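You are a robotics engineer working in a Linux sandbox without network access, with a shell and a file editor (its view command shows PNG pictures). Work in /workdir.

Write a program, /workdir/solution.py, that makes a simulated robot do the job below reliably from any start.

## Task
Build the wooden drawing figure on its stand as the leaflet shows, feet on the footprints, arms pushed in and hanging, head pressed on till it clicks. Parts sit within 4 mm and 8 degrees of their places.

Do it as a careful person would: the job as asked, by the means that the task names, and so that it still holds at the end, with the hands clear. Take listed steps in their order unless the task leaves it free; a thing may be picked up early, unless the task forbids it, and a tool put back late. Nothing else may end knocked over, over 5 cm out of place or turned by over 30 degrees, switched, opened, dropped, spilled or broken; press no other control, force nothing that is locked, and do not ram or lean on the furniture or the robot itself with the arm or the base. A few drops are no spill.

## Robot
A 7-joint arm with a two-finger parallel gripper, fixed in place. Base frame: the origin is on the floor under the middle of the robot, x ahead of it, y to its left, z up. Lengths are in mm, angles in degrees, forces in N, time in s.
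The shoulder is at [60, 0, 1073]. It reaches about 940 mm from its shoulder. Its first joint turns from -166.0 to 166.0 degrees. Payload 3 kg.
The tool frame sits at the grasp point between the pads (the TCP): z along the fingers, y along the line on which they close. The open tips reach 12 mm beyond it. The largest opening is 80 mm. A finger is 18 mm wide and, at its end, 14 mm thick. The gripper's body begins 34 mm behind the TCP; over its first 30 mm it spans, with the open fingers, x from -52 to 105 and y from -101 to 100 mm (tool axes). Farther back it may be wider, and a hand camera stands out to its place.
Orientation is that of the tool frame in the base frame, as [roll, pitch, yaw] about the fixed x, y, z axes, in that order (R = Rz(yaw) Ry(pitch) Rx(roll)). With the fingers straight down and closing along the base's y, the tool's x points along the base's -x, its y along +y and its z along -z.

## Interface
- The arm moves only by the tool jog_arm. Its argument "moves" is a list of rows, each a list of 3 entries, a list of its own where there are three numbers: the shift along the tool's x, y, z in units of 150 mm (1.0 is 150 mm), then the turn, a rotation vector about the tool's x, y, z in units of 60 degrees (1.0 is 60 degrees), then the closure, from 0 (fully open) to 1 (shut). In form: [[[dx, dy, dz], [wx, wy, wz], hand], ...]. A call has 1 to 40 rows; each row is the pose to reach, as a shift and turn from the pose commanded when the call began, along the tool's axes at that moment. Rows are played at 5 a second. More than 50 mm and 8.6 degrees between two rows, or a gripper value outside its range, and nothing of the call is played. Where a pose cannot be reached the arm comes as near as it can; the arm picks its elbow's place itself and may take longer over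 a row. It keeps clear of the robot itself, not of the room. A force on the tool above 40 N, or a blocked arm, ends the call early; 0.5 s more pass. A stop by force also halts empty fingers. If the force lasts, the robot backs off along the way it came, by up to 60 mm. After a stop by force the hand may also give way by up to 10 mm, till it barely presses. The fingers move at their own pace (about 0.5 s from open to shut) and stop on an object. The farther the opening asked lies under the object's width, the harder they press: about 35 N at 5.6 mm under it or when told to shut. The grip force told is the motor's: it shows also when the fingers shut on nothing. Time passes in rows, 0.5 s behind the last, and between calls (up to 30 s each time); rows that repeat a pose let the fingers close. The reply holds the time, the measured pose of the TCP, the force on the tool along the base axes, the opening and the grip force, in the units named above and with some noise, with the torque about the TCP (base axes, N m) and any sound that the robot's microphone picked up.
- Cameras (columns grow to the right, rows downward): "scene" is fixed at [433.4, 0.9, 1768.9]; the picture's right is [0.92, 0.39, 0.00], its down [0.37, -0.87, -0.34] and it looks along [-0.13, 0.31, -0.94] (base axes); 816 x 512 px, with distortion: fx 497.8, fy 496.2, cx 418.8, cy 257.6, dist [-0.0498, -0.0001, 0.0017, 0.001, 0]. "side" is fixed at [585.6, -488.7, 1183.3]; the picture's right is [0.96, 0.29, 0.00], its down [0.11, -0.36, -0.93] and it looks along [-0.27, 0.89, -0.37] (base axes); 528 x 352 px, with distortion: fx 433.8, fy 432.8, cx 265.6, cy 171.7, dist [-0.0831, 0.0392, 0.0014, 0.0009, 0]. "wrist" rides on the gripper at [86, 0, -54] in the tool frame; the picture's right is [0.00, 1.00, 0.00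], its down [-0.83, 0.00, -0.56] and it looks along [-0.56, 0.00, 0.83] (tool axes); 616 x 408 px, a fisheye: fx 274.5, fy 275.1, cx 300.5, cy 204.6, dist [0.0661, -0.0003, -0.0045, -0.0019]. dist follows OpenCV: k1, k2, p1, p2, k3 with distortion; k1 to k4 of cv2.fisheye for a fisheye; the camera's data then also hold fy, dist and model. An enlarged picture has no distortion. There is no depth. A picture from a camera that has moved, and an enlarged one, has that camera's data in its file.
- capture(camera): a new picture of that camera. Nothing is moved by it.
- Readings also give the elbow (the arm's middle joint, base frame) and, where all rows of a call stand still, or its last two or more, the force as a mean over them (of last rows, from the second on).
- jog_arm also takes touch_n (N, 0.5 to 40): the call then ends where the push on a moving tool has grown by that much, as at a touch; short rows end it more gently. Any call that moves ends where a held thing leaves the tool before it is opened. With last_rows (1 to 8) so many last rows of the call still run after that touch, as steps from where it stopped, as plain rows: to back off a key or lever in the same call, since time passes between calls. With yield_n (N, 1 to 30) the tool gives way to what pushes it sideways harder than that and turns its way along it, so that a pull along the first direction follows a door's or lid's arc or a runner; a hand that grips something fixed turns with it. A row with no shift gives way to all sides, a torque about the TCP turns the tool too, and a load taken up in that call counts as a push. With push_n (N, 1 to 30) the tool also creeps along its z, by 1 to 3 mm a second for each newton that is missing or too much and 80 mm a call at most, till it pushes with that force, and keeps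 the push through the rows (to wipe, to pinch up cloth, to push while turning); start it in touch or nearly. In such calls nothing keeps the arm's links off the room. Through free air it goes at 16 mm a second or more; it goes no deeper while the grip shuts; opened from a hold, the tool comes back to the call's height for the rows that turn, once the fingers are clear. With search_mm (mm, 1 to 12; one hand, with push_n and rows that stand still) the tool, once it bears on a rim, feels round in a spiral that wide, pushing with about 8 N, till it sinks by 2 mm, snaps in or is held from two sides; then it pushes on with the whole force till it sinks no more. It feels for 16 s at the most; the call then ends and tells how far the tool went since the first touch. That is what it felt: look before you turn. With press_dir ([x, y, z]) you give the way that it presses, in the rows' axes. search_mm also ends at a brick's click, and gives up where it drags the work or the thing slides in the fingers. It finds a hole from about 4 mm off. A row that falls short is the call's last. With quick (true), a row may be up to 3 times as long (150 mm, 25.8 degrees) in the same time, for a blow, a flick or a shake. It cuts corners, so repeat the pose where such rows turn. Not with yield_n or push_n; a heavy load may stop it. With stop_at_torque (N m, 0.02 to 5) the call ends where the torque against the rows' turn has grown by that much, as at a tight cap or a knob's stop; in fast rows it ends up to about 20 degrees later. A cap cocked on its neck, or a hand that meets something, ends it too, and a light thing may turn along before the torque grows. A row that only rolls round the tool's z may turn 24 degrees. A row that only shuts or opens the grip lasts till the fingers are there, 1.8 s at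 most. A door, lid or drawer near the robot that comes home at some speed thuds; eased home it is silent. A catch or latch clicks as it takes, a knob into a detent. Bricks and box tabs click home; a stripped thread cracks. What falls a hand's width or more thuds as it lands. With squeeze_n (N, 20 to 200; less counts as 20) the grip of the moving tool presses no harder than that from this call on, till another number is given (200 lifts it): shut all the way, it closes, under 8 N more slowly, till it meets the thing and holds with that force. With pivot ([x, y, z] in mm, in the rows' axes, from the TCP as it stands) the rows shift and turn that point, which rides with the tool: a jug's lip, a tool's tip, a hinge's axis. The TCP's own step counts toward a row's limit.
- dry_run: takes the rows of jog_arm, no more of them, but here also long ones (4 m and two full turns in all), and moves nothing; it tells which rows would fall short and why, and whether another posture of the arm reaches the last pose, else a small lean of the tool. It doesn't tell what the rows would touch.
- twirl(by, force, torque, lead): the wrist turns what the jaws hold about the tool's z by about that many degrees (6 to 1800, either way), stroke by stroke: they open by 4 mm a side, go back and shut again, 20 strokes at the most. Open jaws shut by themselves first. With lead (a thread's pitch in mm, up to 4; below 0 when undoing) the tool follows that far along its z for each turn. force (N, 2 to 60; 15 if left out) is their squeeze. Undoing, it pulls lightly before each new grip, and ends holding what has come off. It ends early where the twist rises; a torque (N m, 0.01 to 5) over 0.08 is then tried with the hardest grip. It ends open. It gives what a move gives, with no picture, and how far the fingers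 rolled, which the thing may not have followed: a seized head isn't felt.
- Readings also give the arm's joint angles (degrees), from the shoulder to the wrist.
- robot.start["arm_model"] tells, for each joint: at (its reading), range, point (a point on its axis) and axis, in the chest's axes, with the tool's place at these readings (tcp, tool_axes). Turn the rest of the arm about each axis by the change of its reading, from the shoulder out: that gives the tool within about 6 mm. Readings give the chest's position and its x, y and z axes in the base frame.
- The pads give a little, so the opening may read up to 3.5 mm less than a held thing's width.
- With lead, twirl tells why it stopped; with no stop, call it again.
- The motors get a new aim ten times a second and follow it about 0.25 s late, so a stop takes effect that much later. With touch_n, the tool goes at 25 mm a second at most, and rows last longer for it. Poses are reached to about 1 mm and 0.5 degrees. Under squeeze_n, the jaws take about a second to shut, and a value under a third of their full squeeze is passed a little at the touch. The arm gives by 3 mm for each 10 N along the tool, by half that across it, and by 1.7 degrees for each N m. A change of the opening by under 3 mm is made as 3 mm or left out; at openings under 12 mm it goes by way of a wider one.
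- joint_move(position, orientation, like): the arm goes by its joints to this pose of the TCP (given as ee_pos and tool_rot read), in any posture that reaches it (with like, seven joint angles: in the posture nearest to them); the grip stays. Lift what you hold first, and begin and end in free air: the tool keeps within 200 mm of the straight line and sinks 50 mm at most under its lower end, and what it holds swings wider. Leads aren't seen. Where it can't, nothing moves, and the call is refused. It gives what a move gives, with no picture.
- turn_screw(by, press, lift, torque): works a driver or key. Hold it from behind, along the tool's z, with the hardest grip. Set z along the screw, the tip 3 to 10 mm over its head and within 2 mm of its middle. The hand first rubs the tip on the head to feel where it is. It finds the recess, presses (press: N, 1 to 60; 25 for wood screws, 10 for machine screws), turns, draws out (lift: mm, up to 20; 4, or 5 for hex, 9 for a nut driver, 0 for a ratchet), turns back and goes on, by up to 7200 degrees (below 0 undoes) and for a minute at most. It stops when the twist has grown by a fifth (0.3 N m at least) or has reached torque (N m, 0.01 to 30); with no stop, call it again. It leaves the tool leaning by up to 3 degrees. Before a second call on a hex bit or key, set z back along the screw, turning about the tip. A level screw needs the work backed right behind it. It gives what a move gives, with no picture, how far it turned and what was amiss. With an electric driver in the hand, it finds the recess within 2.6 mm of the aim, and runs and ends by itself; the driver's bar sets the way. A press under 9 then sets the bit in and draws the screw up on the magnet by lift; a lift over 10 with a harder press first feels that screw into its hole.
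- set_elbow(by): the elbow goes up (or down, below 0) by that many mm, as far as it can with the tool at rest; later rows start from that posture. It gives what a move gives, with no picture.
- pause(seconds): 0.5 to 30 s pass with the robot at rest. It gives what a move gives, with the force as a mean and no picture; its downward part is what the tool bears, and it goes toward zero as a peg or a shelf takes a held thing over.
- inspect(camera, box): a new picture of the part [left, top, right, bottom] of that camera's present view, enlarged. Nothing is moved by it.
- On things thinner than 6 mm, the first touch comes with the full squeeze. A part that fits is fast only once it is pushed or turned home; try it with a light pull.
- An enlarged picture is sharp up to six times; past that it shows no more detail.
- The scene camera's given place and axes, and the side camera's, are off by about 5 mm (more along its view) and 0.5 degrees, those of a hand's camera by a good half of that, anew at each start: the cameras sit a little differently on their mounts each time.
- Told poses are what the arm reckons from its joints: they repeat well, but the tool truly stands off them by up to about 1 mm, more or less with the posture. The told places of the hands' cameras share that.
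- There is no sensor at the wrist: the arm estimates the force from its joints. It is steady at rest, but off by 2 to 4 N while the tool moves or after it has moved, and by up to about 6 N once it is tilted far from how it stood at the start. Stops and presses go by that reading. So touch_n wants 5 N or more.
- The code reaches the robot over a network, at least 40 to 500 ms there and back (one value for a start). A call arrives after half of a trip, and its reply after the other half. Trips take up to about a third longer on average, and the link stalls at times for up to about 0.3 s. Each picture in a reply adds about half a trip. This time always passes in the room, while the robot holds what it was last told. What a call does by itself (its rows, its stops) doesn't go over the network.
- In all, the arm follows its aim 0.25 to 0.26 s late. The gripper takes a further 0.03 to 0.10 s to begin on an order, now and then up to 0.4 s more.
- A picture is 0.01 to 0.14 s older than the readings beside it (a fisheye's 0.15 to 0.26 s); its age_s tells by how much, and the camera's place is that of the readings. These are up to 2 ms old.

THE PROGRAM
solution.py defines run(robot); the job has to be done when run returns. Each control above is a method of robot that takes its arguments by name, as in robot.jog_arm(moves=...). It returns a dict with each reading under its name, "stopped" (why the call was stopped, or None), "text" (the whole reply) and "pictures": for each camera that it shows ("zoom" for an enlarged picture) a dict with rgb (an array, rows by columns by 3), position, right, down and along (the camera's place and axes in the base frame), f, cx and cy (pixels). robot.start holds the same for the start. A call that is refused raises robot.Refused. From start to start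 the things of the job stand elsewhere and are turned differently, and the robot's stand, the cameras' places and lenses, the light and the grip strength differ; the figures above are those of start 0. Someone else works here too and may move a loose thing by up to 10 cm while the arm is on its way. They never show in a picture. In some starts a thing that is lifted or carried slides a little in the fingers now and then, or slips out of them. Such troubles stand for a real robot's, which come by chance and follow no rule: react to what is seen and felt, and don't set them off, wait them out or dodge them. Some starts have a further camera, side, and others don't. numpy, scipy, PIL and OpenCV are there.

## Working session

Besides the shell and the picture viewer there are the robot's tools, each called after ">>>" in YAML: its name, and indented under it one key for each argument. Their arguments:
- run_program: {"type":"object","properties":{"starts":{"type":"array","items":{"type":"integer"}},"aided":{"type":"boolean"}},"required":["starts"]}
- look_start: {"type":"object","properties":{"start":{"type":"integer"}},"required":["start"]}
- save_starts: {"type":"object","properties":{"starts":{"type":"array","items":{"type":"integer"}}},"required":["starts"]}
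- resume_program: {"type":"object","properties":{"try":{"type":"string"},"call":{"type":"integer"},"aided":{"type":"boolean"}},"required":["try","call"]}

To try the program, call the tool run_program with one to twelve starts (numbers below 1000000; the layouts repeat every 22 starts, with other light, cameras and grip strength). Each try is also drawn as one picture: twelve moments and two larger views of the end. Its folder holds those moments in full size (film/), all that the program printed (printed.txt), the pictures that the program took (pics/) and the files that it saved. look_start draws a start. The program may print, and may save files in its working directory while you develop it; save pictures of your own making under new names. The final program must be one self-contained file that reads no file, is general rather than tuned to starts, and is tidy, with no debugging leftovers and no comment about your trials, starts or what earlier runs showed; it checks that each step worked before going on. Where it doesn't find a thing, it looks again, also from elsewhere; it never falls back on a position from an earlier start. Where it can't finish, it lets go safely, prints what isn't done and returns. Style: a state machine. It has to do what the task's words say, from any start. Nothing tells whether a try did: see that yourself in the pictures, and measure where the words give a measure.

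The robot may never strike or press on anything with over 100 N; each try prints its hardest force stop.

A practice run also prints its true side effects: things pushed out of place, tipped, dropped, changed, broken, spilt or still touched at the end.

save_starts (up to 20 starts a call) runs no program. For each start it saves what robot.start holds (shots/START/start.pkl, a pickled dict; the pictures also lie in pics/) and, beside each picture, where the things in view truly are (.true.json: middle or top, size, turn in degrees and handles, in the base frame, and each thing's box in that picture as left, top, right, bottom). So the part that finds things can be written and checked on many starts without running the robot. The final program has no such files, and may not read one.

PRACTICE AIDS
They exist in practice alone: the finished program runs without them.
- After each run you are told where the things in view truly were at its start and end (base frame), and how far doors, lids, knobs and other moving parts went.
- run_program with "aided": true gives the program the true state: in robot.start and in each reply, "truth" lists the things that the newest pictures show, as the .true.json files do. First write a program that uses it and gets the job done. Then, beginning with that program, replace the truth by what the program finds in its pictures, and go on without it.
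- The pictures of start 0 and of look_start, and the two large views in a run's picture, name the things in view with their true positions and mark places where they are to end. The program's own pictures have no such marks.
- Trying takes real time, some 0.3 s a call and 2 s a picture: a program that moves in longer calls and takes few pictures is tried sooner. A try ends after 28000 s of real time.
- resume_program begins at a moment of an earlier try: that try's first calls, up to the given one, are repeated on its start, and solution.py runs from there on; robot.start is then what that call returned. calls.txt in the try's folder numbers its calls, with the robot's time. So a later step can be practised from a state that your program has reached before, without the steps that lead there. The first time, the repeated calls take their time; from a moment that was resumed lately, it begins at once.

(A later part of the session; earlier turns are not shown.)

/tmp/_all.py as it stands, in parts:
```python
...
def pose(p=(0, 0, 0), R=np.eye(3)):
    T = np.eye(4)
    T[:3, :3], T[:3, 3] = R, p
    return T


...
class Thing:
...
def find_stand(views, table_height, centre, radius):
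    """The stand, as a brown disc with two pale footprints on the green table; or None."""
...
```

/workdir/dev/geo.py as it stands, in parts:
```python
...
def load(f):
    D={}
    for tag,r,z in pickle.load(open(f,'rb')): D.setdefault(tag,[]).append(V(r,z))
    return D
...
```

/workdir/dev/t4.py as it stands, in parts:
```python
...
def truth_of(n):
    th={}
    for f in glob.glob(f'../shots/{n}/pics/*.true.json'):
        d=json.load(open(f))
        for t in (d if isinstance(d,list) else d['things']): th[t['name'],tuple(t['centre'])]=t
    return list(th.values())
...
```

```bash
cd /workdir && cat src/d_find.py src/e_room.py
```

```text
# ---------------------------------------------------------------------------------------------------- finding things

class Field:
    """How much the cells of a block of the room show a colour in the views: 1 fully, -1 not at all, 0 unseen.

    In a strict field a cell must show the colour in all views that tell, and two must tell.
    """

    def __init__(self, views, centre, radius, reach, cell, strict=False):
        self.views, self.cell, self.strict = views, cell, strict
        count = math.ceil((radius + reach) / cell) + 1
        self.side = 2 * count + 1
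        self.cells = grid(*[np.arange(-count, count + 1) * cell] * 2) + centre[:2]
        self.inner = np.linalg.norm(self.cells - centre[:2], axis=1) <= radius
        self.layers = {}

    def layer(self, colour, height):
        level = round(height / self.cell * 2) if not self.strict else 2 * round(height / self.cell)
        if (colour, level) not in self.layers:
            points = np.column_stack([self.cells, np.full(len(self.cells), level * self.cell / 2)])
            values = np.array([v.sample(v.colour_map(colour), v.project(points), np.nan) for v in self.views])
            telling = np.sum(~np.isnan(values), 0)
            value = np.fmin.reduce(values, 0) if self.strict else np.nansum(values, 0) / np.maximum(telling, 1)
            self.layers[colour, level] = np.where(telling > self.strict, 2 * value - 1, 0).astype(np.float32)
        return self.layers[colour, level]

    def score(self, probes, T, places):
        """The weighted agreement with probes (points, colour, weight) of a body at T, shifted onto each place."""
        total = np.zeros(len(places), np.float32)
        for points, colour, weight in probes:
            for x, y, z in apply(T, points):
                offset = round(x / self.cell) * self.side + round(y / self.cell)
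                total += self.layer(colour, z)[places + offset] * (weight / len(points))
        return total

    def search(self, probes, attitudes, where, least, count=1, apart=20):
        """The best poses with a score of `least` or more, from the attitudes shifted onto the cells `where`."""
        places = np.flatnonzero(where & self.inner)
        scores = np.array([self.score(probes, T, places) for T in attitudes])
        found = []
        while len(found) < count and scores.size and scores.max() >= least:
            which, place = np.unravel_index(scores.argmax(), scores.shape)
            found.append(moved(attitudes[which], np.r_[self.cells[places[place]], 0]))
            alike = [np.trace(T[:3, :3].T @ attitudes[which][:3, :3]) > 1.5 or apart > 100 for T in attitudes]
            near = np.linalg.norm(self.cells[places] - self.cells[places[place]], axis=1) < apart
            scores[np.ix_(alike, near)] = -np.inf
        return found


def headings(height, step, span=360):
    return [shift(z=height) @ turn(Z, yaw) for yaw in np.arange(0, span, step)]


def standing_doubt(along, about):
    return doubt((along, along, 0.5), (0.05, 0.05, about))


def some(points, count):
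    return points[np.random.default_rng(0).permutation(len(points))[:count]]


def find_stand(views, table_height, centre, radius):
    """The stand, as a brown disc with two pale footprints on the green table; or None."""
    field = Field(views, centre, radius, 100, 5)
    prints = grid((-17, 17), (-30, -20, -10, 0, 8), (0,))
    probes = [(lathe((0, 48), (0, 63))[::3], brown, 0.4), (prints, brown, -0.3), (lathe((-22, 95))[::2], green, 0.3)]
    top = table_height + 22
    discs = field.score(probes[::2], shift(z=top), np.flatnonzero(field.inner))
    likely = np.zeros(len(field.cells), bool)
    likely[field.inner] = discs > max(0.3, discs.max() - 0.15)
    for T in field.search(probes, headings(top, 8), likely, 0.5):
        disc = fit_pose(views, SHAPES["stand"].pieces[:1], T, standing_doubt(6, 0.1), (10, 5, 3), brown)
        fits = [fit_pose(views, FOOTPRINTS, disc.T @ turn(Z, yaw), standing_doubt(1.5, 8), (4, 3, 2), cream)
                for yaw in (0, 180)]
        return Thing("stand", max(fits, key=lambda fit: fit.support).T)
    return None


def find_leaflet(views, table_height, centre):
    """The leaflet, as a pale leaning sheet with green table before it and at both sides; or None."""
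    field = Field(views, centre, 450, 330, 10)
    top = SHAPES["leaflet"].pieces[0][-1] * [0, 1, 1]
    face = np.vstack([grid((-195, -100, 0, 100, 195), (0,), (0,)) + top * share for share in (0.05, 0.25, 0.5)])
    probes = [(face, green, -0.2), (face, grey, 0.2), (grid(np.linspace(-190, 190, 9), (-18,), (0,)), green, 0.3),
              (grid((-235, 235), (-10, 15, 40), (0,)), green, 0.3)]
    for T in field.search(probes, headings(table_height, 4), np.abs(field.layer(green, table_height)) < 1.1, 0.55):
        fit = fit_pose(views, SHAPES["leaflet"].pieces, T, standing_doubt(15, 4), (20, 10, 5, 3), grey, step=10)
        return Thing("leaflet", fit.T)
    return None


def find_boards(views, table_height, centre, radius, leaflet):
    """The grey boards that the parts are laid out on."""
    field = Field(views, centre, radius, 230, 10)
    rim = np.array([p for p in grid(np.linspace(-1, 1, 5), np.linspace(-1, 1, 5), (0,)) if np.abs(p).max() == 1])
    probes = [(np.vstack([rim * [115, 135, 0], rim * [60, 70, 0]]), grey, 0.55), (rim * [146, 166, 0], grey, -0.25),
              (rim * [146, 166, 0], green, 0.2)]
    before_leaflet = (field.cells - leaflet.T[:2, 3]) @ leaflet.T[:2, 1] < 0
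    poses = field.search(probes, headings(table_height + 9, 4, 180), before_leaflet, 0.55, 2, 250)
    return [Thing("board", fit_pose(views, SHAPES["board"].pieces, T, standing_doubt(15, 5), (20, 10, 4, 2), grey,
                                    step=10).T) for T in poses]


def find_hanger(views, board):
    """The dark T that stands on one of the boards; or None."""
    shape = SHAPES["hanger"]
    field = Field(views, board.T[:3, 3], 190, 50, 5, strict=True)
    core = np.vstack([grid((0,), (0,), np.arange(40, 150, 10)), grid(np.arange(-24, 25, 8), (-5, 5), (140,))])
    probes = [(core, dark, 0.6), (some(shape.around[shape.around[:, 2] > 90], 40), dark, -0.4)]
    height = board.T[2, 3]
    for T in field.search(probes, headings(height, 15, 180), field.layer(dark, height + 140) > -0.5, 0.35):
        return Thing("hanger", fit_pose(views, shape.pieces, T, standing_doubt(6, 10), (8, 4, 2, 1), dark).T)
    return None


class TableTop:
    """Where the table is."""

    def __init__(self, views, table_height, centre, things):
        field = Field(views, centre, 900, 0, 8)
        self.corner, self.cell = field.cells[0], field.cell
        top = field.layer(green, table_height) > 0
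        for thing in things:
            local = apply(invert(thing.T), np.column_stack([field.cells, np.zeros(len(top))]))
            top |= np.all(np.abs(local[:, :2]) < thing.shape.high[:2], 1)
        top = ndimage.binary_opening(top.reshape(field.side, -1), iterations=1)
        top = cv2.morphologyEx(top.astype(np.uint8), cv2.MORPH_CLOSE, np.ones((15, 15), np.uint8)) > 0
        self.inland = (ndimage.distance_transform_edt(top) - ndimage.distance_transform_edt(~top)) * self.cell

    def depth(self, points):
        """How far within the table's edge points lie."""
        index = np.rint((points[:, :2] - self.corner) / self.cell).astype(int)
        return self.inland[tuple(np.clip(index, 0, len(self.inland) - 1).T)]


def parts_map(view, room):
    """Where a view shows the parts' wood; not a number where they would be hidden or like what is behind them."""
    likeness = wood(view.rgb)
    pixels = grid(*[np.arange(0, n, 4) + 1.5 for n in view.size[::-1]])[:, ::-1]
    beside = room.table.depth(view.on_plane(pixels, room.table_height)) < 10
    beside = cv2.resize(beside.reshape(-(-view.size[::-1] // 4)).astype(np.uint8), view.size, None, 0, 0, 0) > 0
    woody = beside | view.silhouette(room.leaflet.pieces + room.stand.pieces, 3)
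    woody |= view.silhouette([piece for part in room.built.values() for piece in part.pieces], 3)
    hiding = view.silhouette(room.hanger.pieces, 2) if room.hanger else False
    return np.where(view.covered | (woody & (likeness > 0.1)) | (hiding & (likeness < 0.5)), np.nan, likeness)


def resting_attitudes(kind, up, step, height):
    """The part at rest in this way on a top of this height, at all headings, with its middle over the origin."""
    shape = SHAPES[kind]
    T = pose(R=axes(up, X if abs(unit(up)[0]) < 0.4 else Z).T)
    middle = apply(T, shape.middle)
    T = moved(T, [-middle[0], -middle[1], -apply(T, shape.corners)[:, 2].min()])
    return [heading_pose @ T for heading_pose in headings(height, step)]


def hiding_masks(views, thing, others):
    """For each view, where the hand or things nearer to the camera hide this thing."""
    masks = []
    for view in views:
        camera = view.T[:3, 3]
        nearer = [o for o in others if np.linalg.norm(o.middle - camera) < np.linalg.norm(thing.middle - camera)]
        masks.append(view.covered | view.silhouette([piece for o in nearer for piece in o.pieces], 2))
    return masks


def wood_share(views, thing):
    """How much of a part's silhouettes shows wood."""
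    values = np.concatenate([view.colour_map(wood)[view.silhouette(thing.pieces)] for view in views])
    values = values[~np.isnan(values)]
    return values.mean() if len(values) else 0.0


def overlap(a, b):
    return np.mean(b.shape.distance(apply(invert(b.T) @ a.T, some(a.shape.inside, 150)))[0] < 0)


def find_parts(views, room, centre, radius, wanted):
    """The loose parts round a place, at most so many of each kind as `wanted` lists, and the wood left unexplained.

    The room is carved down to the cells that are wood in all views. Each way of resting that fits there is moved
    onto the pictures' edges, and those that meet them best are kept.
    """
    for view in views:
        view.maps[wood] = parts_map(view, room)
    field = Field(views, centre, radius, 95, 3, strict=True)
    heights = room.table_height + np.arange(6, 130, 3)
    solid = np.array([field.layer(wood, z) > 0.2 for z in heights]) & (room.table.depth(field.cells) > -25)
    where = ndimage.binary_dilation(solid[:14].any(0).reshape(field.side, -1), iterations=2).ravel()
    hanger = [room.hanger] if room.hanger else []
    tops = {room.table_height, room.table_height + 9}
    if np.linalg.norm(room.stand.T[:2, 3] - centre[:2]) < radius:
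        tops.add(room.stand.T[2, 3])
    candidates = []
    for kind in set(wanted):
        shape = SHAPES[kind]
        probes = [(some(shape.inside, 50), wood, 0.65), (some(shape.around, 40), wood, -0.35)]
        for up, step in RESTING[kind]:
            attitudes = [T for top in tops for T in resting_attitudes(kind, up, step, top)]
            for T in field.search(probes, attitudes, where, 0.3, 5):
                part = Thing(kind, T)
                hidden = hiding_masks(views, part, hanger)
                fit = fit_pose(views, shape.pieces, T, doubt(5, 12), (7, 4, 2, 1), hidden=hidden, step=4)
                part.T = fit.T
                if fit.support > 0.4 and abs(np.min(part.corners[:, 2] - room.ground(part.corners))) < 6:
                    candidates.append((fit.support + wood_share(views, part), part))
    parts = []
    for quality, part in sorted(candidates, key=lambda c: -c[0]):
        room_left = sum(other.kind == part.kind for other in parts) < wanted.count(part.kind)
        if quality > 1.35 and room_left and all(max(overlap(part, o), overlap(o, part)) < 0.15 for o in parts):
            part.quality = quality
            parts.append(part)
    for part in parts:
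        hidden = hiding_masks(views, part, parts + hanger)
        part.T = fit_pose(views, part.shape.pieces, part.T, doubt(3, 6), (2, 1), hidden=hidden, step=3).T
    level, cell = np.nonzero(ndimage.binary_erosion(solid.reshape(len(solid), field.side, -1)).reshape(solid.shape))
    left = np.column_stack([field.cells[cell], heights[level]])
    for part in parts + list(room.built.values()):
        left = left[cKDTree(part.skin).query(left)[0] > 22]
    return parts, left


# ---------------------------------------------------------------------------------------------------- the room

def hand_boxes(gap, margin):
    """The hand as boxes (low and high corner in the tool frame, for y >= 0), grown by `margin` safety margins."""
    y = gap / 2
    boxes = np.array([[-9, y, -8, 9, y + 14, 11.4, 2], [-10, y + 1, -21, 10, y + 21, -8, 2.5],
                      [-11, y + 1, -34, 11, y + 27, -21, 3], [-46, -9, -45, 33, 103, -34, 6],
                      [-52, -9, -105, 36, 103, -45, 6], [30, -9, -110, 105, 26, -37, 6],
                      [-80, -9, -165, 80, 80, -102, 10]])
    return boxes[:, :3] - margin * boxes[:, 6:], boxes[:, 3:6] + margin * boxes[:, 6:]


def hand_pieces(gap, margin=1):
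    return [box(low, high) * [1, side, 1] for low, high in zip(*hand_boxes(gap, margin)) for side in (1, -1)]


def hand_distance(tools, gap, points, margin=1):
    """For each tool pose, how far the hand stays from the points (about; below 0 it hits one)."""
    tools = np.reshape(tools, (-1, 4, 4)).astype(np.float32)
    nearest = np.full(len(tools), 99.0)
    low, high = (corner.astype(np.float32) for corner in hand_boxes(gap, margin))
    for number, tool in enumerate(tools):
        local = ((points.astype(np.float32) - tool[:3, 3]) @ tool[:3, :3]).T
        local[1] = np.abs(local[1])
        local = local[:, (np.abs(local[0]) < 145) & (local[1] < 145) & (local[2] < 50) & (local[2] > -210)]
        if local.size:
            nearest[number] = np.maximum(low[..., None] - local, local - high[..., None]).max(1).min()
    return nearest


class Room:
    """What is known of the table and the things on it."""

    def __init__(self):
        self.table_height = NOMINAL_TABLE_HEIGHT
        self.table = None
        self.stand = self.leaflet = self.hanger = None
        self.boards, self.loose, self.built = [], [], {}
        self.clutter = np.zeros((0, 3))

    def fixtures(self):
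        return [thing for thing in (self.stand, self.leaflet, self.hanger) if thing]

    def parts(self):
        return self.loose + list(self.built.values())

    def ground(self, points):
        """The height of what lies under each point: table, board or stand."""
        height = np.full(points.shape[:-1], float(self.table_height))
        for board in self.boards:
            within = np.all(np.abs(apply(invert(board.T), points)[..., :2]) < board.shape.high[:2] + 2, -1)
            height[within] = board.T[2, 3]
        if self.stand:
            within = np.linalg.norm(points[..., :2] - self.stand.T[:2, 3], axis=-1) < self.stand.shape.high[0] + 2
            height[within] = self.stand.T[2, 3]
        return height

    def headroom(self, points):
        """How far points are above the ground and before the wall; till the leaflet is seen, above all things."""
        if not self.leaflet:
            return points[..., 2] - self.table_height - TALLEST_THING
        before_wall = self.leaflet.shape.high[1] - apply(invert(self.leaflet.T), points)[..., 1]
        return np.minimum(points[..., 2] - self.ground(points), before_wall)

    def obstacles(self, without=None):
        pins = [apply(board.T, BOARD_PINS) for board in self.boards]
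        things = [thing.skin for thing in self.fixtures() + self.parts() if thing is not without]
        return np.vstack([self.clutter] + pins + things)


class Clearance:
    """Tells how near the robot comes to the room's things, leaving one of them out."""

    def __init__(self, room, chain, without=None):
        self.room, self.chain = room, chain
        self.points = np.vstack([room.obstacles(without), np.zeros(3)])
        self.tree = cKDTree(self.points)

    def of_hand(self, tools, gap, cap=99):
        """The hand's distance from things; -1 where it would touch the ground or the wall."""
        tools = np.reshape(tools, (-1, 4, 4))
        above = self.room.headroom(apply(tools, np.vstack(hand_pieces(gap)))).min(1) >= 0
        distance = np.full(len(tools), -1.0)
        if above.any():
            places = tools[above, :3, 3]
            near = np.all((self.points > places.min(0) - 240) & (self.points < places.max(0) + 240), 1)
            distance[above] = hand_distance(tools[above], gap, self.points[near])
        return np.minimum(distance, cap)

    def of_load(self, poses, shape):
        """The distance from things of a carried part at these poses."""
        points = apply(np.reshape(poses, (-1, 4, 4)), shape.skin[::3])
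        return np.minimum(self.tree.query(points, distance_upper_bound=60)[0].min(1), 60) - 2

    def of_links(self, q):
        """The distance from things of the wrist and the forearm, taken as balls."""
        tools, joints, directions = self.chain.forward(q)
        elbow, wrist, hinge = joints[:, 3], joints[:, 4], directions[:, 5]
        balls = [(apply(tools, [[0, 0, z]])[:, 0], 62) for z in (-190, -245)]
        balls += [(wrist + side * hinge, 66) for side in (-65, 0, 65)]
        balls += [(wrist + share * (elbow - wrist), 95) for share in (0.25, 0.5, 0.75, 1)]
        return np.min([np.minimum(self.tree.query(centre)[0], self.room.headroom(centre)) - radius
                       for centre, radius in balls], 0)
```

```bash
cd /workdir && cat src/f_hand.py dev/lib.py dev/t4.py dev/e13.py dev/xq.py
```

```text
# ---------------------------------------------------------------------------------------------------- the robot

class Trouble(Exception):
    """A step went otherwise than planned."""


class Hand:
    """Moves the robot's tool, takes pictures with its camera and keeps its latest readings."""

    def __init__(self, robot):
        self.robot, self.chain = robot, Chain(robot.start)
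        self.heard, self.closure, self.holding = [], 0.0, False
        self.note(robot.start)
        self.aim = self.at
        self.lens = robot.start["pictures"]["wrist"]
        self.camera = invert(self.at) @ camera_pose(self.lens)
        self.mount, self.gains = np.eye(4), np.ones(3)

    def note(self, reply):
        self.at = pose(reply["ee_pos"], Rotation.from_euler("xyz", reply["tool_rot"], degrees=True).as_matrix())
        self.q, self.gap = np.array(reply["joint angles"], float), reply["finger_gap"]
        self.stopped = reply.get("stopped")
        self.heard.append(str(reply.get("heard", "")))

    def order(self, control, aim, **arguments):
        try:
            self.note(control(**arguments))
        except self.robot.Refused as refusal:
            raise Trouble(f"the robot refused a move: {refusal}") from refusal
        self.aim = self.at if self.stopped else aim
        if self.holding and self.gap < 3:
            raise Trouble("the part slipped out of the fingers")

    def slide(self, goal, step=40, touch=None, pivot=(0, 0, 0)):
        """Goes straight to a pose. With `touch` (N), tells whether a touch ended the move."""
        change = invert(self.aim) @ goal
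        way, twist = apply(change, pivot) - pivot, rotation_vector(change[:3, :3])
        count = int(np.clip(max(np.linalg.norm(change[:3, 3]) / step, np.linalg.norm(twist) / 6) + 1, 1, 40))
        rows = [[list(way * i / count / 150), list(twist * i / count / 60), self.closure] for i in range(1, count + 1)]
        options = {"touch_n": touch} if touch else {}
        if any(pivot):
            options["pivot"] = list(pivot)
        self.order(self.robot.jog_arm, goal, moves=rows, **options)
        if self.stopped and not touch:
            raise Trouble(f"the arm was stopped: {self.stopped}")
        return bool(self.stopped)

    def swing(self, goal, q):
        """Goes to a pose by the joints."""
        angles = Rotation.from_matrix(goal[:3, :3]).as_euler("xyz", degrees=True)
        self.order(self.robot.joint_move, goal, position=list(goal[:3, 3]), orientation=list(angles), like=list(q))
        if self.stopped:
            raise Trouble(f"the arm was stopped: {self.stopped}")

    def stay(self, **options):
        self.order(self.robot.jog_arm, self.aim, moves=[[[0, 0, 0], [0, 0, 0], self.closure]] * 2, **options)

    def set_gap(self, gap):
        self.holding, self.closure = False, float(np.clip(1 - gap / 80, 0, 1))
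        self.stay()

    def feel_for_hole(self, force):
        """Presses down and feels round in a spiral till the held part sinks."""
        self.stay(push_n=force, search_mm=4, press_dir=list(-self.aim[2, :3]))
        self.aim = self.at

    def wait(self, seconds):
        self.order(self.robot.pause, self.aim, seconds=seconds)

    def viewpoint(self, target, azimuth, elevation, distance, lead=8):
        """The tool pose that sees the target from there, `lead` degrees off the picture's middle, clear of the jaws."""
        place = target + distance * turn(np.cross(heading(azimuth), Z), elevation)[:3, :3] @ heading(azimuth)
        along = -turn(np.cross(heading(azimuth), Z), elevation - lead)[:3, :3] @ heading(azimuth)
        return pose(place, axes(along, heading(azimuth - 90))) @ invert(self.camera)

    def photograph(self, points):
        """An enlarged picture of the hand camera that takes in these points."""
        local = apply(invert(self.at @ self.camera), points)
        off_axis = np.hypot(local[:, 0], local[:, 1]) + 1e-9
        angle = np.arctan2(off_axis, local[:, 2])
        radius = self.lens["f"] * angle * (1 + self.lens["dist"][0] * angle ** 2)
        size = np.array(self.lens["rgb"].shape[1::-1])
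        pixels = np.clip(local[:, :2] * (radius / off_axis)[:, None] + [self.lens["cx"], self.lens["cy"]], 0, size)
        half = int(np.clip(np.ptp(pixels, axis=0).max() / 2 + 8, 50, size[1] / 2 - 4))
        middle = np.clip((pixels.min(0) + pixels.max(0)) / 2, half, size - half).astype(int)
        reply = self.robot.inspect(camera="wrist", box=[int(n) for n in (*(middle - half), *(middle + half))])
        view = View(reply["pictures"]["zoom"], self.gains)
        self.gains, view.T = view.gains, view.told @ self.mount
        view.covered = view.silhouette([apply(self.at, p) for p in hand_pieces(self.gap, 0.5)[:8]], 2)
        return view


class Pilot:
    """Takes the hand through free air, on the lowest way that keeps it and its load clear of all things."""

    def __init__(self, hand, room):
        self.hand, self.room, self.chain = hand, room, hand.chain
        self.load = None

    def clearance(self):
        return Clearance(self.room, self.chain)

    def free_space(self, clearance, tools, q):
        space = np.minimum(clearance.of_hand(tools, self.hand.gap), clearance.of_links(q))
        if self.load:
            poses = tools @ self.load.T
            above = self.room.headroom(apply(poses, self.load.shape.corners)).min(1)
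            space = np.minimum(space, np.minimum(clearance.of_load(poses, self.load.shape), above))
        return space

    def leg(self, start, q_start, goal, q_goal):
        """Tool poses and joint angles along a straight line of the joints."""
        count = int(max(np.abs(q_goal - q_start).max() / 1.5, 3))
        share = np.linspace(0, 1, count + 1)[:, None]
        q = q_start + share * (q_goal - q_start)
        tools = self.chain.forward(q)[0]
        tools[:, :3, 3] += (1 - share) * (start - tools[0])[:3, 3] + share * (goal - tools[-1])[:3, 3]
        tools[-1] = goal
        return tools, q

    def route(self, goal, q_goal):
        """The legs of a clear way to the goal, or None."""
        clearance, ends = self.clearance(), np.array([self.hand.at, goal])
        q_ends = np.array([self.hand.q, q_goal])
        space_at_ends = self.free_space(clearance, ends, q_ends)
        if space_at_ends[1] < 0:
            return None
        low, high = np.sort(ends[:, 2, 3])
        for level in np.r_[np.arange(low, high - 20, 45), high + np.array([0, 25, 50, 80, 120, 170, 230, 300, 380])]:
            raised = np.array([moved(T, Z * max(0, level - T[2, 3])) for T in ends])
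            q_raised, reached = self.chain.solve(raised, q_ends, ease=False, steps=20)
            if not reached.all():
                continue
            stops = [(ends[0], q_ends[0])]
            stops += [(raised[i], q_raised[i]) for i in (0, 1) if level > ends[i, 2, 3] + 1] + [(goal, q_goal)]
            legs = [self.leg(*a, *b) for a, b in zip(stops, stops[1:])]
            tools, q = (np.concatenate(column) for column in zip(*legs))
            from_ends = np.linalg.norm(tools[:, None, :3, 3] - ends[:, :3, 3], axis=2)
            wanted = np.minimum(TRANSIT_MARGIN, (space_at_ends - 1.5 + 0.1 * from_ends).min(1))
            if np.all(self.free_space(clearance, tools, q) >= wanted):
                return legs
        return None

    def travel(self, *goals):
        """Goes to the first of these poses that can be reached, and tells whether there was one."""
        for goal in goals:
            (q,), (strain,) = self.chain.postures(goal, near=self.hand.q)
            legs = self.route(goal, q) if np.isfinite(strain) else None
            if legs:
                for tools, q in legs:
                    pieces = math.ceil(len(q) / 30)
                    for i in np.linspace(0, len(q) - 1, pieces + 1)[1:].astype(int):
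                        self.hand.swing(tools[i], q[i])
                return True
        return False

    def look(self, points, azimuth, elevation, distance):
        """A picture of the points from about that direction, or None where the hand can't get there."""
        target = (points.min(0) + points.max(0)) / 2
        options = [(0, 0, 1), (0, 8, 1), (15, 0, 1), (-15, 0, 1), (0, 8, 1.25), (0, -10, 1), (30, 0, 1), (-30, 0, 1)]
        poses = [self.hand.viewpoint(target, azimuth + a, elevation + e, distance * d) for a, e, d in options]
        return self.hand.photograph(points) if self.travel(*poses) else None
import glob,json,pickle,time,sys
_src=''.join(open(f).read() for f in sorted(glob.glob('/workdir/src/[a-y]_*.py')))
open('/tmp/_all.py','w').write(_src)
exec(compile(_src,'/tmp/_all.py','exec'))
np.set_printoptions(precision=2,suppress=True,linewidth=170)
def loadview(f,mount=None):
    z=json.load(open(f[:-3]+'json')); z['rgb']=cv2.imread(f)[...,::-1].copy(); v=View(z,np.ones(3))
    if mount is not None: v.T=v.told@mount
    return v
def mount_of(m): return pose(m[:3],Rotation.from_rotvec(m[3:],degrees=True).as_matrix())
def overlay(v,bodies,size=None,step=6,gain=1.0):
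    im=np.clip(v.rgb[...,::-1]*gain,0,255).astype(np.uint8).copy()
    for k,pcs in enumerate(bodies):
        for u in v.outline(pcs,step)[1]: cv2.circle(im,(int(u[0]*16),int(u[1]*16)),14,[(255,0,255),(255,255,0),(0,0,255),(255,0,0)][k%4],-1,cv2.LINE_AA,4)
    return im if size is None else cv2.resize(im,(size,int(size*im.shape[0]/im.shape[1])),interpolation=cv2.INTER_AREA)
def sheet(ims,cols,name='/tmp/m.png'):
    H=max(i.shape[0] for i in ims); W=max(i.shape[1] for i in ims); M=np.zeros((-(-len(ims)//cols)*H,cols*W,3),np.uint8)
    for k,i in enumerate(ims): M[k//cols*H:k//cols*H+i.shape[0],k%cols*W:k%cols*W+i.shape[1]]=i if i.ndim==3 else i[...,None]
    cv2.imwrite(name,M)
def loadrun(d,mount=None):
    log=json.load(open(d+'/log.json')); F=sorted(glob.glob(d+'/pics/*zoom.png')); out={}; g=np.ones(3)
    for tag,e in log.items():
        f=F[e['n']]; z=json.load(open(f[:-3]+'json')); z['rgb']=cv2.imread(f)[...,::-1].copy(); v=View(z,g); g=v.gains
        if mount is not None: v.T=v.told@mount
        v.covered=v.silhouette([apply(np.array(e['at']),p) for p in hand_pieces(e['gap'],0.5)[:8]],2); out[tag]=v
    return out
RUNS=sorted(glob.glob('/workdir/runs/01[67]_*'),key=lambda d:int(d.split('start')[1]))
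from lib import *
import re
def truth_of(n):
    th={}
    for f in glob.glob(f'../shots/{n}/pics/*.true.json'):
        d=json.load(open(f))
        for t in (d if isinstance(d,list) else d['things']): th[t['name'],tuple(t['centre'])]=t
    return list(th.values())
if __name__=='__main__':
  ims=[]; keep={}
  for d in RUNS:
    n=int(d.split('start')[1]); V=loadrun(d); t=time.time(); st=pickle.load(open(f'../shots/{n}/start.pkl','rb'))
    room=Room(); s0=find_stand([View(st['pictures']['scene'],np.ones(3))],741,np.zeros(3),1000); t0=time.time()-t
    over=[V[k] for k in V if k.startswith('over')]
    s=find_stand(over,741,s0.T[:3,3],150); room.leaflet=find_leaflet(over,741,s.T[:3,3]); t1=time.time()-t
    mount,fit=fit_mount([V[k] for k in V if k.startswith('cal')],s.T)
    for v in V.values(): v.T=v.told@mount; v.maps={}
    room.stand=Thing('stand',fit.T); room.table_height=fit.T[2,3]-22
    room.leaflet=find_leaflet(over,room.table_height,s.T[:3,3])
    room.boards=find_boards(over,room.table_height,s.T[:3,3],550,room.leaflet); room.table=TableTop(over,room.table_height,s.T[:3,3],room.boards+[room.stand]); t2=time.time()-t
    print(n,'scene',s0.T[:3,3],round(azimuth_of(s0.T[:3,0])),'over',s.T[:3,3],round(azimuth_of(s.T[:3,0]),1),'cal',fit.T[:3,3],round(azimuth_of(fit.T[:3,0]),1),round(fit.support,2),'mount',mount[:3,3],rotation_vector(mount[:3,:3]),'t',np.round([t0,t1,t2],1))
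    print('   leaflet',apply(room.leaflet.T,[0,96,0]),round(azimuth_of(room.leaflet.T[:3,0]),1),'boards',[(b.T[:3,3].round(1),round(azimuth_of(b.T[:3,0]),1)) for b in room.boards])
    keep[n]=(room,mount)
    for v in over[1:2]: ims.append(overlay(v,[room.leaflet.pieces,room.stand.pieces]+[b.pieces for b in room.boards],460))
  sheet(ims,4)
  pickle.dump({n:dict(mount=m,h=r.table_height,stand=r.stand.T,leaflet=r.leaflet.T,boards=[b.T for b in r.boards]) for n,(r,m) in keep.items()},open('/tmp/rooms.pkl','wb'))
import json
def run(robot):
    hand=Hand(robot); room=Room(); pilot=Pilot(hand,room)
    th={t['name']:t for t in robot.start['truth']}
    S=np.array(th['figure stand']['centre'])+[0,0,2]; az=azimuth_of(-S); log={}
    hand.slide(moved(hand.at,Z*(1150-hand.at[2,3])))
    n=[0]
    def keep(tag,v):
        if v is None: print('no view',tag); return
        log[tag]=dict(at=hand.at.tolist(),gap=hand.gap,n=n[0]); n[0]+=1
    side=heading(az+90)
    for k,(lat,da) in enumerate(((-250,25),(0,0),(250,-25))):
        c=S+side*lat
        keep('over%d'%k,pilot.look(c+lathe((0,420)),az+da,72,500))
    yaw=-45 if S[1]>250 else -90
    room.leaflet=Thing('leaflet',pose(S+[0,0,-22])@turn(Z,yaw)@shift(-40,165,0))
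    for k,(da,el,d) in enumerate(((-100,60,210),(-50,80,240),(0,45,200),(0,85,300),(50,60,180),(110,65,230))):
        keep('cal%d'%k,pilot.look(S+lathe((0,75)),az+da,el,d))
    for z,lat in enumerate((-350,290)):
        c=S+heading(yaw)*lat; a=azimuth_of(-c)
        for k,(da,el) in enumerate(((-75,58),(-20,52),(0,85),(30,55),(85,60))[::1-2*z]):
            keep('zone%d_%d'%(z,k),pilot.look(c+lathe((0,215),(60,215))-[0,0,15],a+da,el,450))
    json.dump(log,open('log.json','w'))
# experiment helper on top of src/a,b,c
import pickle
np.set_printoptions(precision=2,suppress=True,linewidth=170)
LENS=pose([86,0,-54],np.column_stack([[0,1,0],np.cross(unit([-0.5624,0,0.8269]),[0,1,0]),unit([-0.5624,0,0.8269])]))
KNOWN=['stopped','text','clock','ee_pos','tool_rot','contact_force','wrist_torque','finger_gap','finger_force','joint angles','elbow',"joints allow a turn about the tool's z of",'chest position','chest axes','truth','pictures']
MOUNT=pose([-0.24,-1.73,-2.68],Rotation.from_rotvec([0.07,-0.18,-0.28],degrees=True).as_matrix())
def fingers(gap):
    g=gap/2-1
    out=[]
    for s in (1,-1):
        out+=[box((-10,g,-10),(10,g+16,12))*[1,s,1],np.vstack([box((-10,g,-10),(10,g+16,-10)),box((-12,g,-45),(12,g+28,-30))])*[1,s,1]]
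    return out
def down(p,az): return pose(p,axes(-Z,heading(az)))
def up(T,h): return shift(z=h)@T
class Q:
    def __init__(s,robot,model=None):
        s.r=robot; s.ch=Chain(model or robot.start); s.note(robot.start); s.T=s.at.copy(); s.hand=0.; s.gains=np.ones(3); s.n=0
    def note(s,r):
        s.last=r; s.at=pose(r['ee_pos'],Rotation.from_euler('xyz',r['tool_rot'],degrees=True).as_matrix()); return r
    def jm(s,T):
        q,k=s.ch.postures([T])
        s.note(s.r.joint_move(position=list(T[:3,3]),orientation=list(Rotation.from_matrix(T[:3,:3]).as_euler('xyz',degrees=True)),like=list(q[0]))); s.T=T.copy()
    def to(s,T,step=45,astep=8,**kw):
        D=invert(s.T)@T; d=D[:3,3]; w=rotation_vector(D[:3,:3])
        n=max(1,math.ceil(np.linalg.norm(d)/step),math.ceil(np.linalg.norm(w)/astep)); n=min(n,40)
        s.note(s.r.jog_arm(moves=[[list(d*i/n/150),list(w*i/n/60),s.hand] for i in range(1,n+1)],**kw))
        s.T=s.at.copy() if s.last['stopped'] else T.copy(); return s.last
    def exact(s,T,**kw): return s.to(T@invert(s.at)@s.T,**kw)
    def still(s,n=2,**kw):
        s.note(s.r.jog_arm(moves=[[[0,0,0],[0,0,0],s.hand]]*n,**kw))
        if 'push_n' in kw: s.T=s.at.copy()
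    def grip(s,gap,**kw): s.hand=1-gap/80; s.still(**kw)
    def say(s,tag):
        r=s.last; print(tag,r['ee_pos'],'F',r['contact_force'],'gap',r['finger_gap'],(r['stopped'] or '')[:60],{k[:30]:str(v)[:200] for k,v in r.items() if k not in KNOWN and not k.startswith('stopped')})
    def look(s,points,pad=6):
        d=apply(invert(s.at@LENS),points); r=np.hypot(d[:,0],d[:,1])+1e-9; t=np.arctan2(r,d[:,2]); t=t*(1+.0661*t*t)
        u=275*d[:,:2]*(t/r)[:,None]+[300.5,204.6]; c=(u.min(0)+u.max(0))/2; h=np.clip((u.max(0)-u.min(0)).max()/2+pad,50,200); c=np.clip(c,h,[616-h,408-h])
        r=s.r.inspect(camera='wrist',box=[int(c[0]-h),int(c[1]-h),int(c[0]+h),int(c[1]+h)]); s.truth=r.get('truth',[])
        v=View(r['pictures']['zoom'],s.gains); s.gains=v.gains; v.T=v.told@MOUNT; v.covered=v.silhouette([apply(s.at,p) for p in fingers(s.last['finger_gap'])],4); return v
    def tell(s,c=(384,360)):
        print('    ',[(t['name'][7:],t['centre'],t['yaw'],t['tilt']) for t in s.truth if np.hypot(t['centre'][0]-c[0],t['centre'][1]-c[1])<110])
    def save(s,v,bodies):
        im=np.clip(v.rgb[...,::-1],0,255).astype(np.uint8).copy(); im[v.covered,0]=160
        for k,pcs in enumerate(bodies):
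            for u in v.outline(pcs,6)[1]: cv2.circle(im,(int(u[0]*16),int(u[1]*16)),14,[(255,0,255),(255,255,0),(0,0,255),(255,0,0)][k%4],-1,cv2.LINE_AA,4)
        cv2.imwrite('o%02d.png'%s.n,im); s.n+=1
def sideshot(a,P,rad):
    c=np.array([585.6,-488.7,1183.3]); R=np.array([[0.96,0.29,0.0],[0.11,-0.36,-0.93],[-0.27,0.89,-0.37]]); d=R@(np.array(P)-c); u=433*d[:2]/d[2]+[265.6,171.7]; h=433*rad/d[2]
    r=a.r.inspect(camera='side',box=[int(max(0,u[0]-h)),int(max(0,u[1]-h)),int(u[0]+h),int(u[1]+h)]); a.truth=r.get('truth',[]); cv2.imwrite('o%02d.png'%a.n,cv2.resize(r['pictures']['zoom']['rgb'][...,::-1],(500,500))); a.n+=1
def tell2(a):
    print('    ',[(t['name'][7:],t['centre'],t['yaw'],t['tilt']) for t in a.truth if t['name'][7:] in('stand','chest block','head','arm')])
```

View /workdir/start0/pics/000_scene.png

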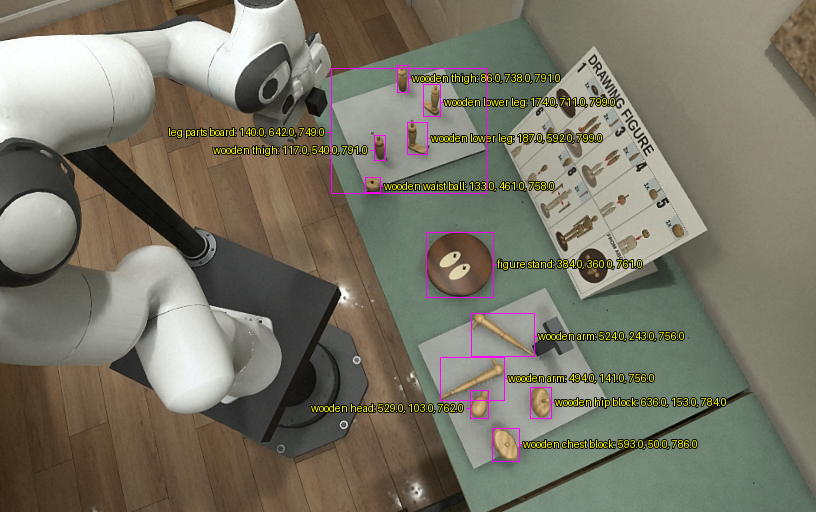

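```bash
cd /workdir/dev && python - <<'E'
import re
s=open('t4.py').read()
s=s.replace("s=find_stand(over,741,s0.T[:3,3],150)","c0=np.array([t['centre'] for t in truth_of(n) if t['name']=='figure stand'][0]); s0=s0 or Thing('stand',pose(c0)); s=find_stand(over,741,s0.T[:3,3],150)")
open('t4.py','w').write(s)
E
time python t4.py; cat t5.py; python -c "
import json,glob
f=glob.glob('/workdir/shots/4/pics/*scene.true.json')[0]; d=json.load(open(f)); print(json.dumps(d)[:1500])"
```

```text
1 scene [382.42 498.1  763.01] -30 over [392.24 491.56 763.55] -27.9 cal [393.46 490.45 762.16] -27.4 0.96 mount [-2.52 -2.06  4.89] [-0.13  0.09  0.13] t [0.1 0.2 0.5]
   leaflet [592.73 732.48 740.2 ] -44.7 boards [(array([173.9, 750.5, 748.9]), 135.3), (array([637. , 290. , 748.9]), 135.4)]
4 scene [638.21 -36.16 763.01] -90 over [647.65 -38.15 763.19] -87.7 cal [644.33 -39.74 764.17] -88.2 0.79 mount [-2.25 -2.75  4.82] [ 0.09 -0.14  0.8 ] t [0.1 0.2 0.4]
   leaflet [938.69   7.62 742.22] -94.4 boards [(array([656.9, 304.8, 751. ]), 89.0), (array([ 620.5, -329.1,  751.3]), 90.6)]
7 scene [273.15 399.16 762.99] -40 over [282.4  392.04 762.61] -37.9 cal [278.22 390.35 763.46] -39.6 0.96 mount [ 0.7  -1.54 -1.09] [0.21 0.28 0.62] t [0.1 0.2 0.5]
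   leaflet [519.92 598.73 741.5 ] -42.5 boards [(array([ 69.1, 644.1, 750.4]), 134.5), (array([514. , 212. , 750.6]), 135.5)]
8 scene [711.05  81.12 763.03] -95 over [709.28  92.45 762.47] -92.3 cal [705.58  92.12 763.4 ] -93.2 0.97 mount [ 0.78 -1.58 -3.31] [ 0.08 -0.2   0.43] t [0.1 0.2 0.5]
   leaflet [994.69 113.41 741.42] -92.1 boards [(array([706. , 456.2, 750.2]), 89.2), (array([ 701.5, -171.9,  750.2]), 82.8)]
9 scene [408.92 466.41 763.05] -48 over [407.18 468.22 763.2 ] -44.1 cal [405.62 469.62 762.3 ] -45.2 0.91 mount [ 0.55 -2.04  1.63] [-0.14  0.07  0.29] t [0.1 0.2 0.5]
   leaflet [595.54 657.14 740.34] -45.2 boards [(array([177.1, 677.7, 749. ]), 134.9), (array([595.1, 254.5, 749.1]), 140.2)]
10 scene [310.77 433.22 763.04] -64 over [307.53 432.42 762.64] -63.1 cal [306.99 438.06 764.12] -61.2 0.85 mount [-4.59  6.76 -6.7 ] [ 0.31  1.62 -0.89] t [0.1 0.2 0.5]
   leaflet [466.61 714.48 742.15] -42.1 boards [(array([ 54. , 711.8, 751.1]), 136.4), (array([473.9, 266. , 751.1]), 134.9)]
12 scene [454.94 395.97 763.02] -47 over [461.07 384.8  763.42] -47.3 cal [462.14 385.58 764.03] -46.7 0.87 mount [-2.48  4.16  4.76] [ 0.79  0.27 -0.02] t [0.1 0.2 0.5]
   leaflet [625.71 618.11 742.1 ] -45.0 boards [(array([208.4, 638.4, 750.6]), 134.8), (array([663.2, 187.7, 750.8]), 134.3)]
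15 scene [355. 459. 761.] 0 over [357.22 452.18 762.99] -64.2 cal [354.92 456.93 763.23] -64.1 0.98 mount [-0.05  0.79  0.57] [-0.13  0.47  0.16] t [0.1 0.2 0.5]
   leaflet [607.05 653.88 741.32] -46.0 boards [(array([140.6, 711.5, 749.9]), 135.0), (array([581. , 265. , 749.9]), 129.1)]
from t4 import *
ims=[]
for n in range(16):
    st=pickle.load(open(f'../shots/{n}/start.pkl','rb')); v=View(st['pictures']['scene'],np.ones(3)); s0=find_stand([v],741,np.zeros(3),1000)
    tr=[t for t in truth_of(n) if 'stand' in t['name']][0]
    print(n,None if s0 is None else (s0.T[:2,3]-tr['centre'][:2],round(azimuth_of(s0.T[:3,0])-tr['yaw'])),end=' | ')
    if s0 is None:
        u=v.project(np.array(tr['centre'])).astype(int); ims+=[cv2.resize(np.clip(x,0,255).astype(np.uint8)[max(0,u[1]-60):u[1]+60,max(0,u[0]-60):u[0]+60],(300,300)) for x in (v.rgb[...,::-1],v.colour_map(brown)*255,v.colour_map(green)*255)]
for n in (4,10):
    V=loadrun([d for d in RUNS if d.endswith('start%d'%n)][0]); over=[V[k] for k in V if k.startswith('over')]; tr=[t for t in truth_of(n) if 'stand' in t['name']][0]
    s=find_stand(over,741,np.array(tr['centre']),150); cal=[V[k] for k in V if k.startswith('cal')]; mount,fit=fit_mount(cal,s.T); print('\n',n,fit.support,mount[:3,3],rotation_vector(mount[:3,:3]))
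    for v in cal:
        f=fit_pose([v],FOOTPRINTS,fit.T,doubt((2,2,.01),(.01,.01,2)),(2,1,.5),cream); print('   ',f.T[:3,3]-fit.T[:3,3],round(f.support,2),end='')
    v=cal[2]; ims.append(cv2.resize(overlay(v,[[apply(fit.T,p) for p in FOOTPRINTS]])[150:450,160:460],(300,300)))
sheet(ims,5)
{"time_s": 0.0, "things": [{"name": "figure stand", "centre": [646.0, -39.0, 761.0], "size": [144.0, 144.0, 42.0], "yaw": -87.0, "tilt": 0, "foot_top_z": [740.0, 782.0], "box": [405, 227, 465, 285]}, {"name": "wooden lower leg", "centre": [570.0, 301.0, 799.0], "size": [21.0, 46.0, 100.0], "yaw": -76.0, "tilt": 0, "foot_top_z": [749.0, 849.0], "box": [297, 180, 313, 212]}, {"name": "wooden thigh", "centre": [680.0, 304.0, 791.0], "size": [25.0, 25.0, 85.0], "yaw": -121.0, "tilt": 0, "foot_top_z": [749.0, 834.0], "box": [324, 154, 336, 175]}, {"name": "wooden arm", "centre": [636.0, -389.0, 756.0], "size": [38.0, 22.0, 143.0], "yaw": 36.0, "tilt": 89, "foot_top_z": [739.0, 773.0], "box": [529, 335, 593, 351]}, {"name": "wooden lower leg", "centre": [531.0, 494.0, 750.0], "size": [21.0, 46.0, 100.0], "yaw": 134.0, "tilt": 89, "foot_top_z": [739.0, 762.0], "box": [224, 165, 260, 186]}, {"name": "wooden thigh", "centre": [640.0, 250.0, 791.0], "size": [25.0, 25.0, 85.0], "yaw": -18.0, "tilt": 0, "foot_top_z": [749.0, 834.0], "box": [331, 177, 343, 198]}, {"name": "wooden arm", "centre": [544.0, -292.0, 756.0], "size": [38.0, 22.0, 143.0], "yaw": -49.0, "tilt": 89, "foot_top_z": [739.0, 773.0], "box": [492, 320, 515, 385]}, {"name": "wooden hip block", "centre": [550.0, -366.0, 784.0], "size": [59.0, 37.0, 70.0], "yaw": -159.0, "tilt": 0, "foot_top_z": [749.0, 819.0], "box": [522, 355, 541, 382]}, {"name": "wooden waist ball", "centre": [728.0, 387.0, 758.0], "size": [33.0, 33.0, 
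real	0m7.674s
user	0m8.788s
sys	0m0.452s
```

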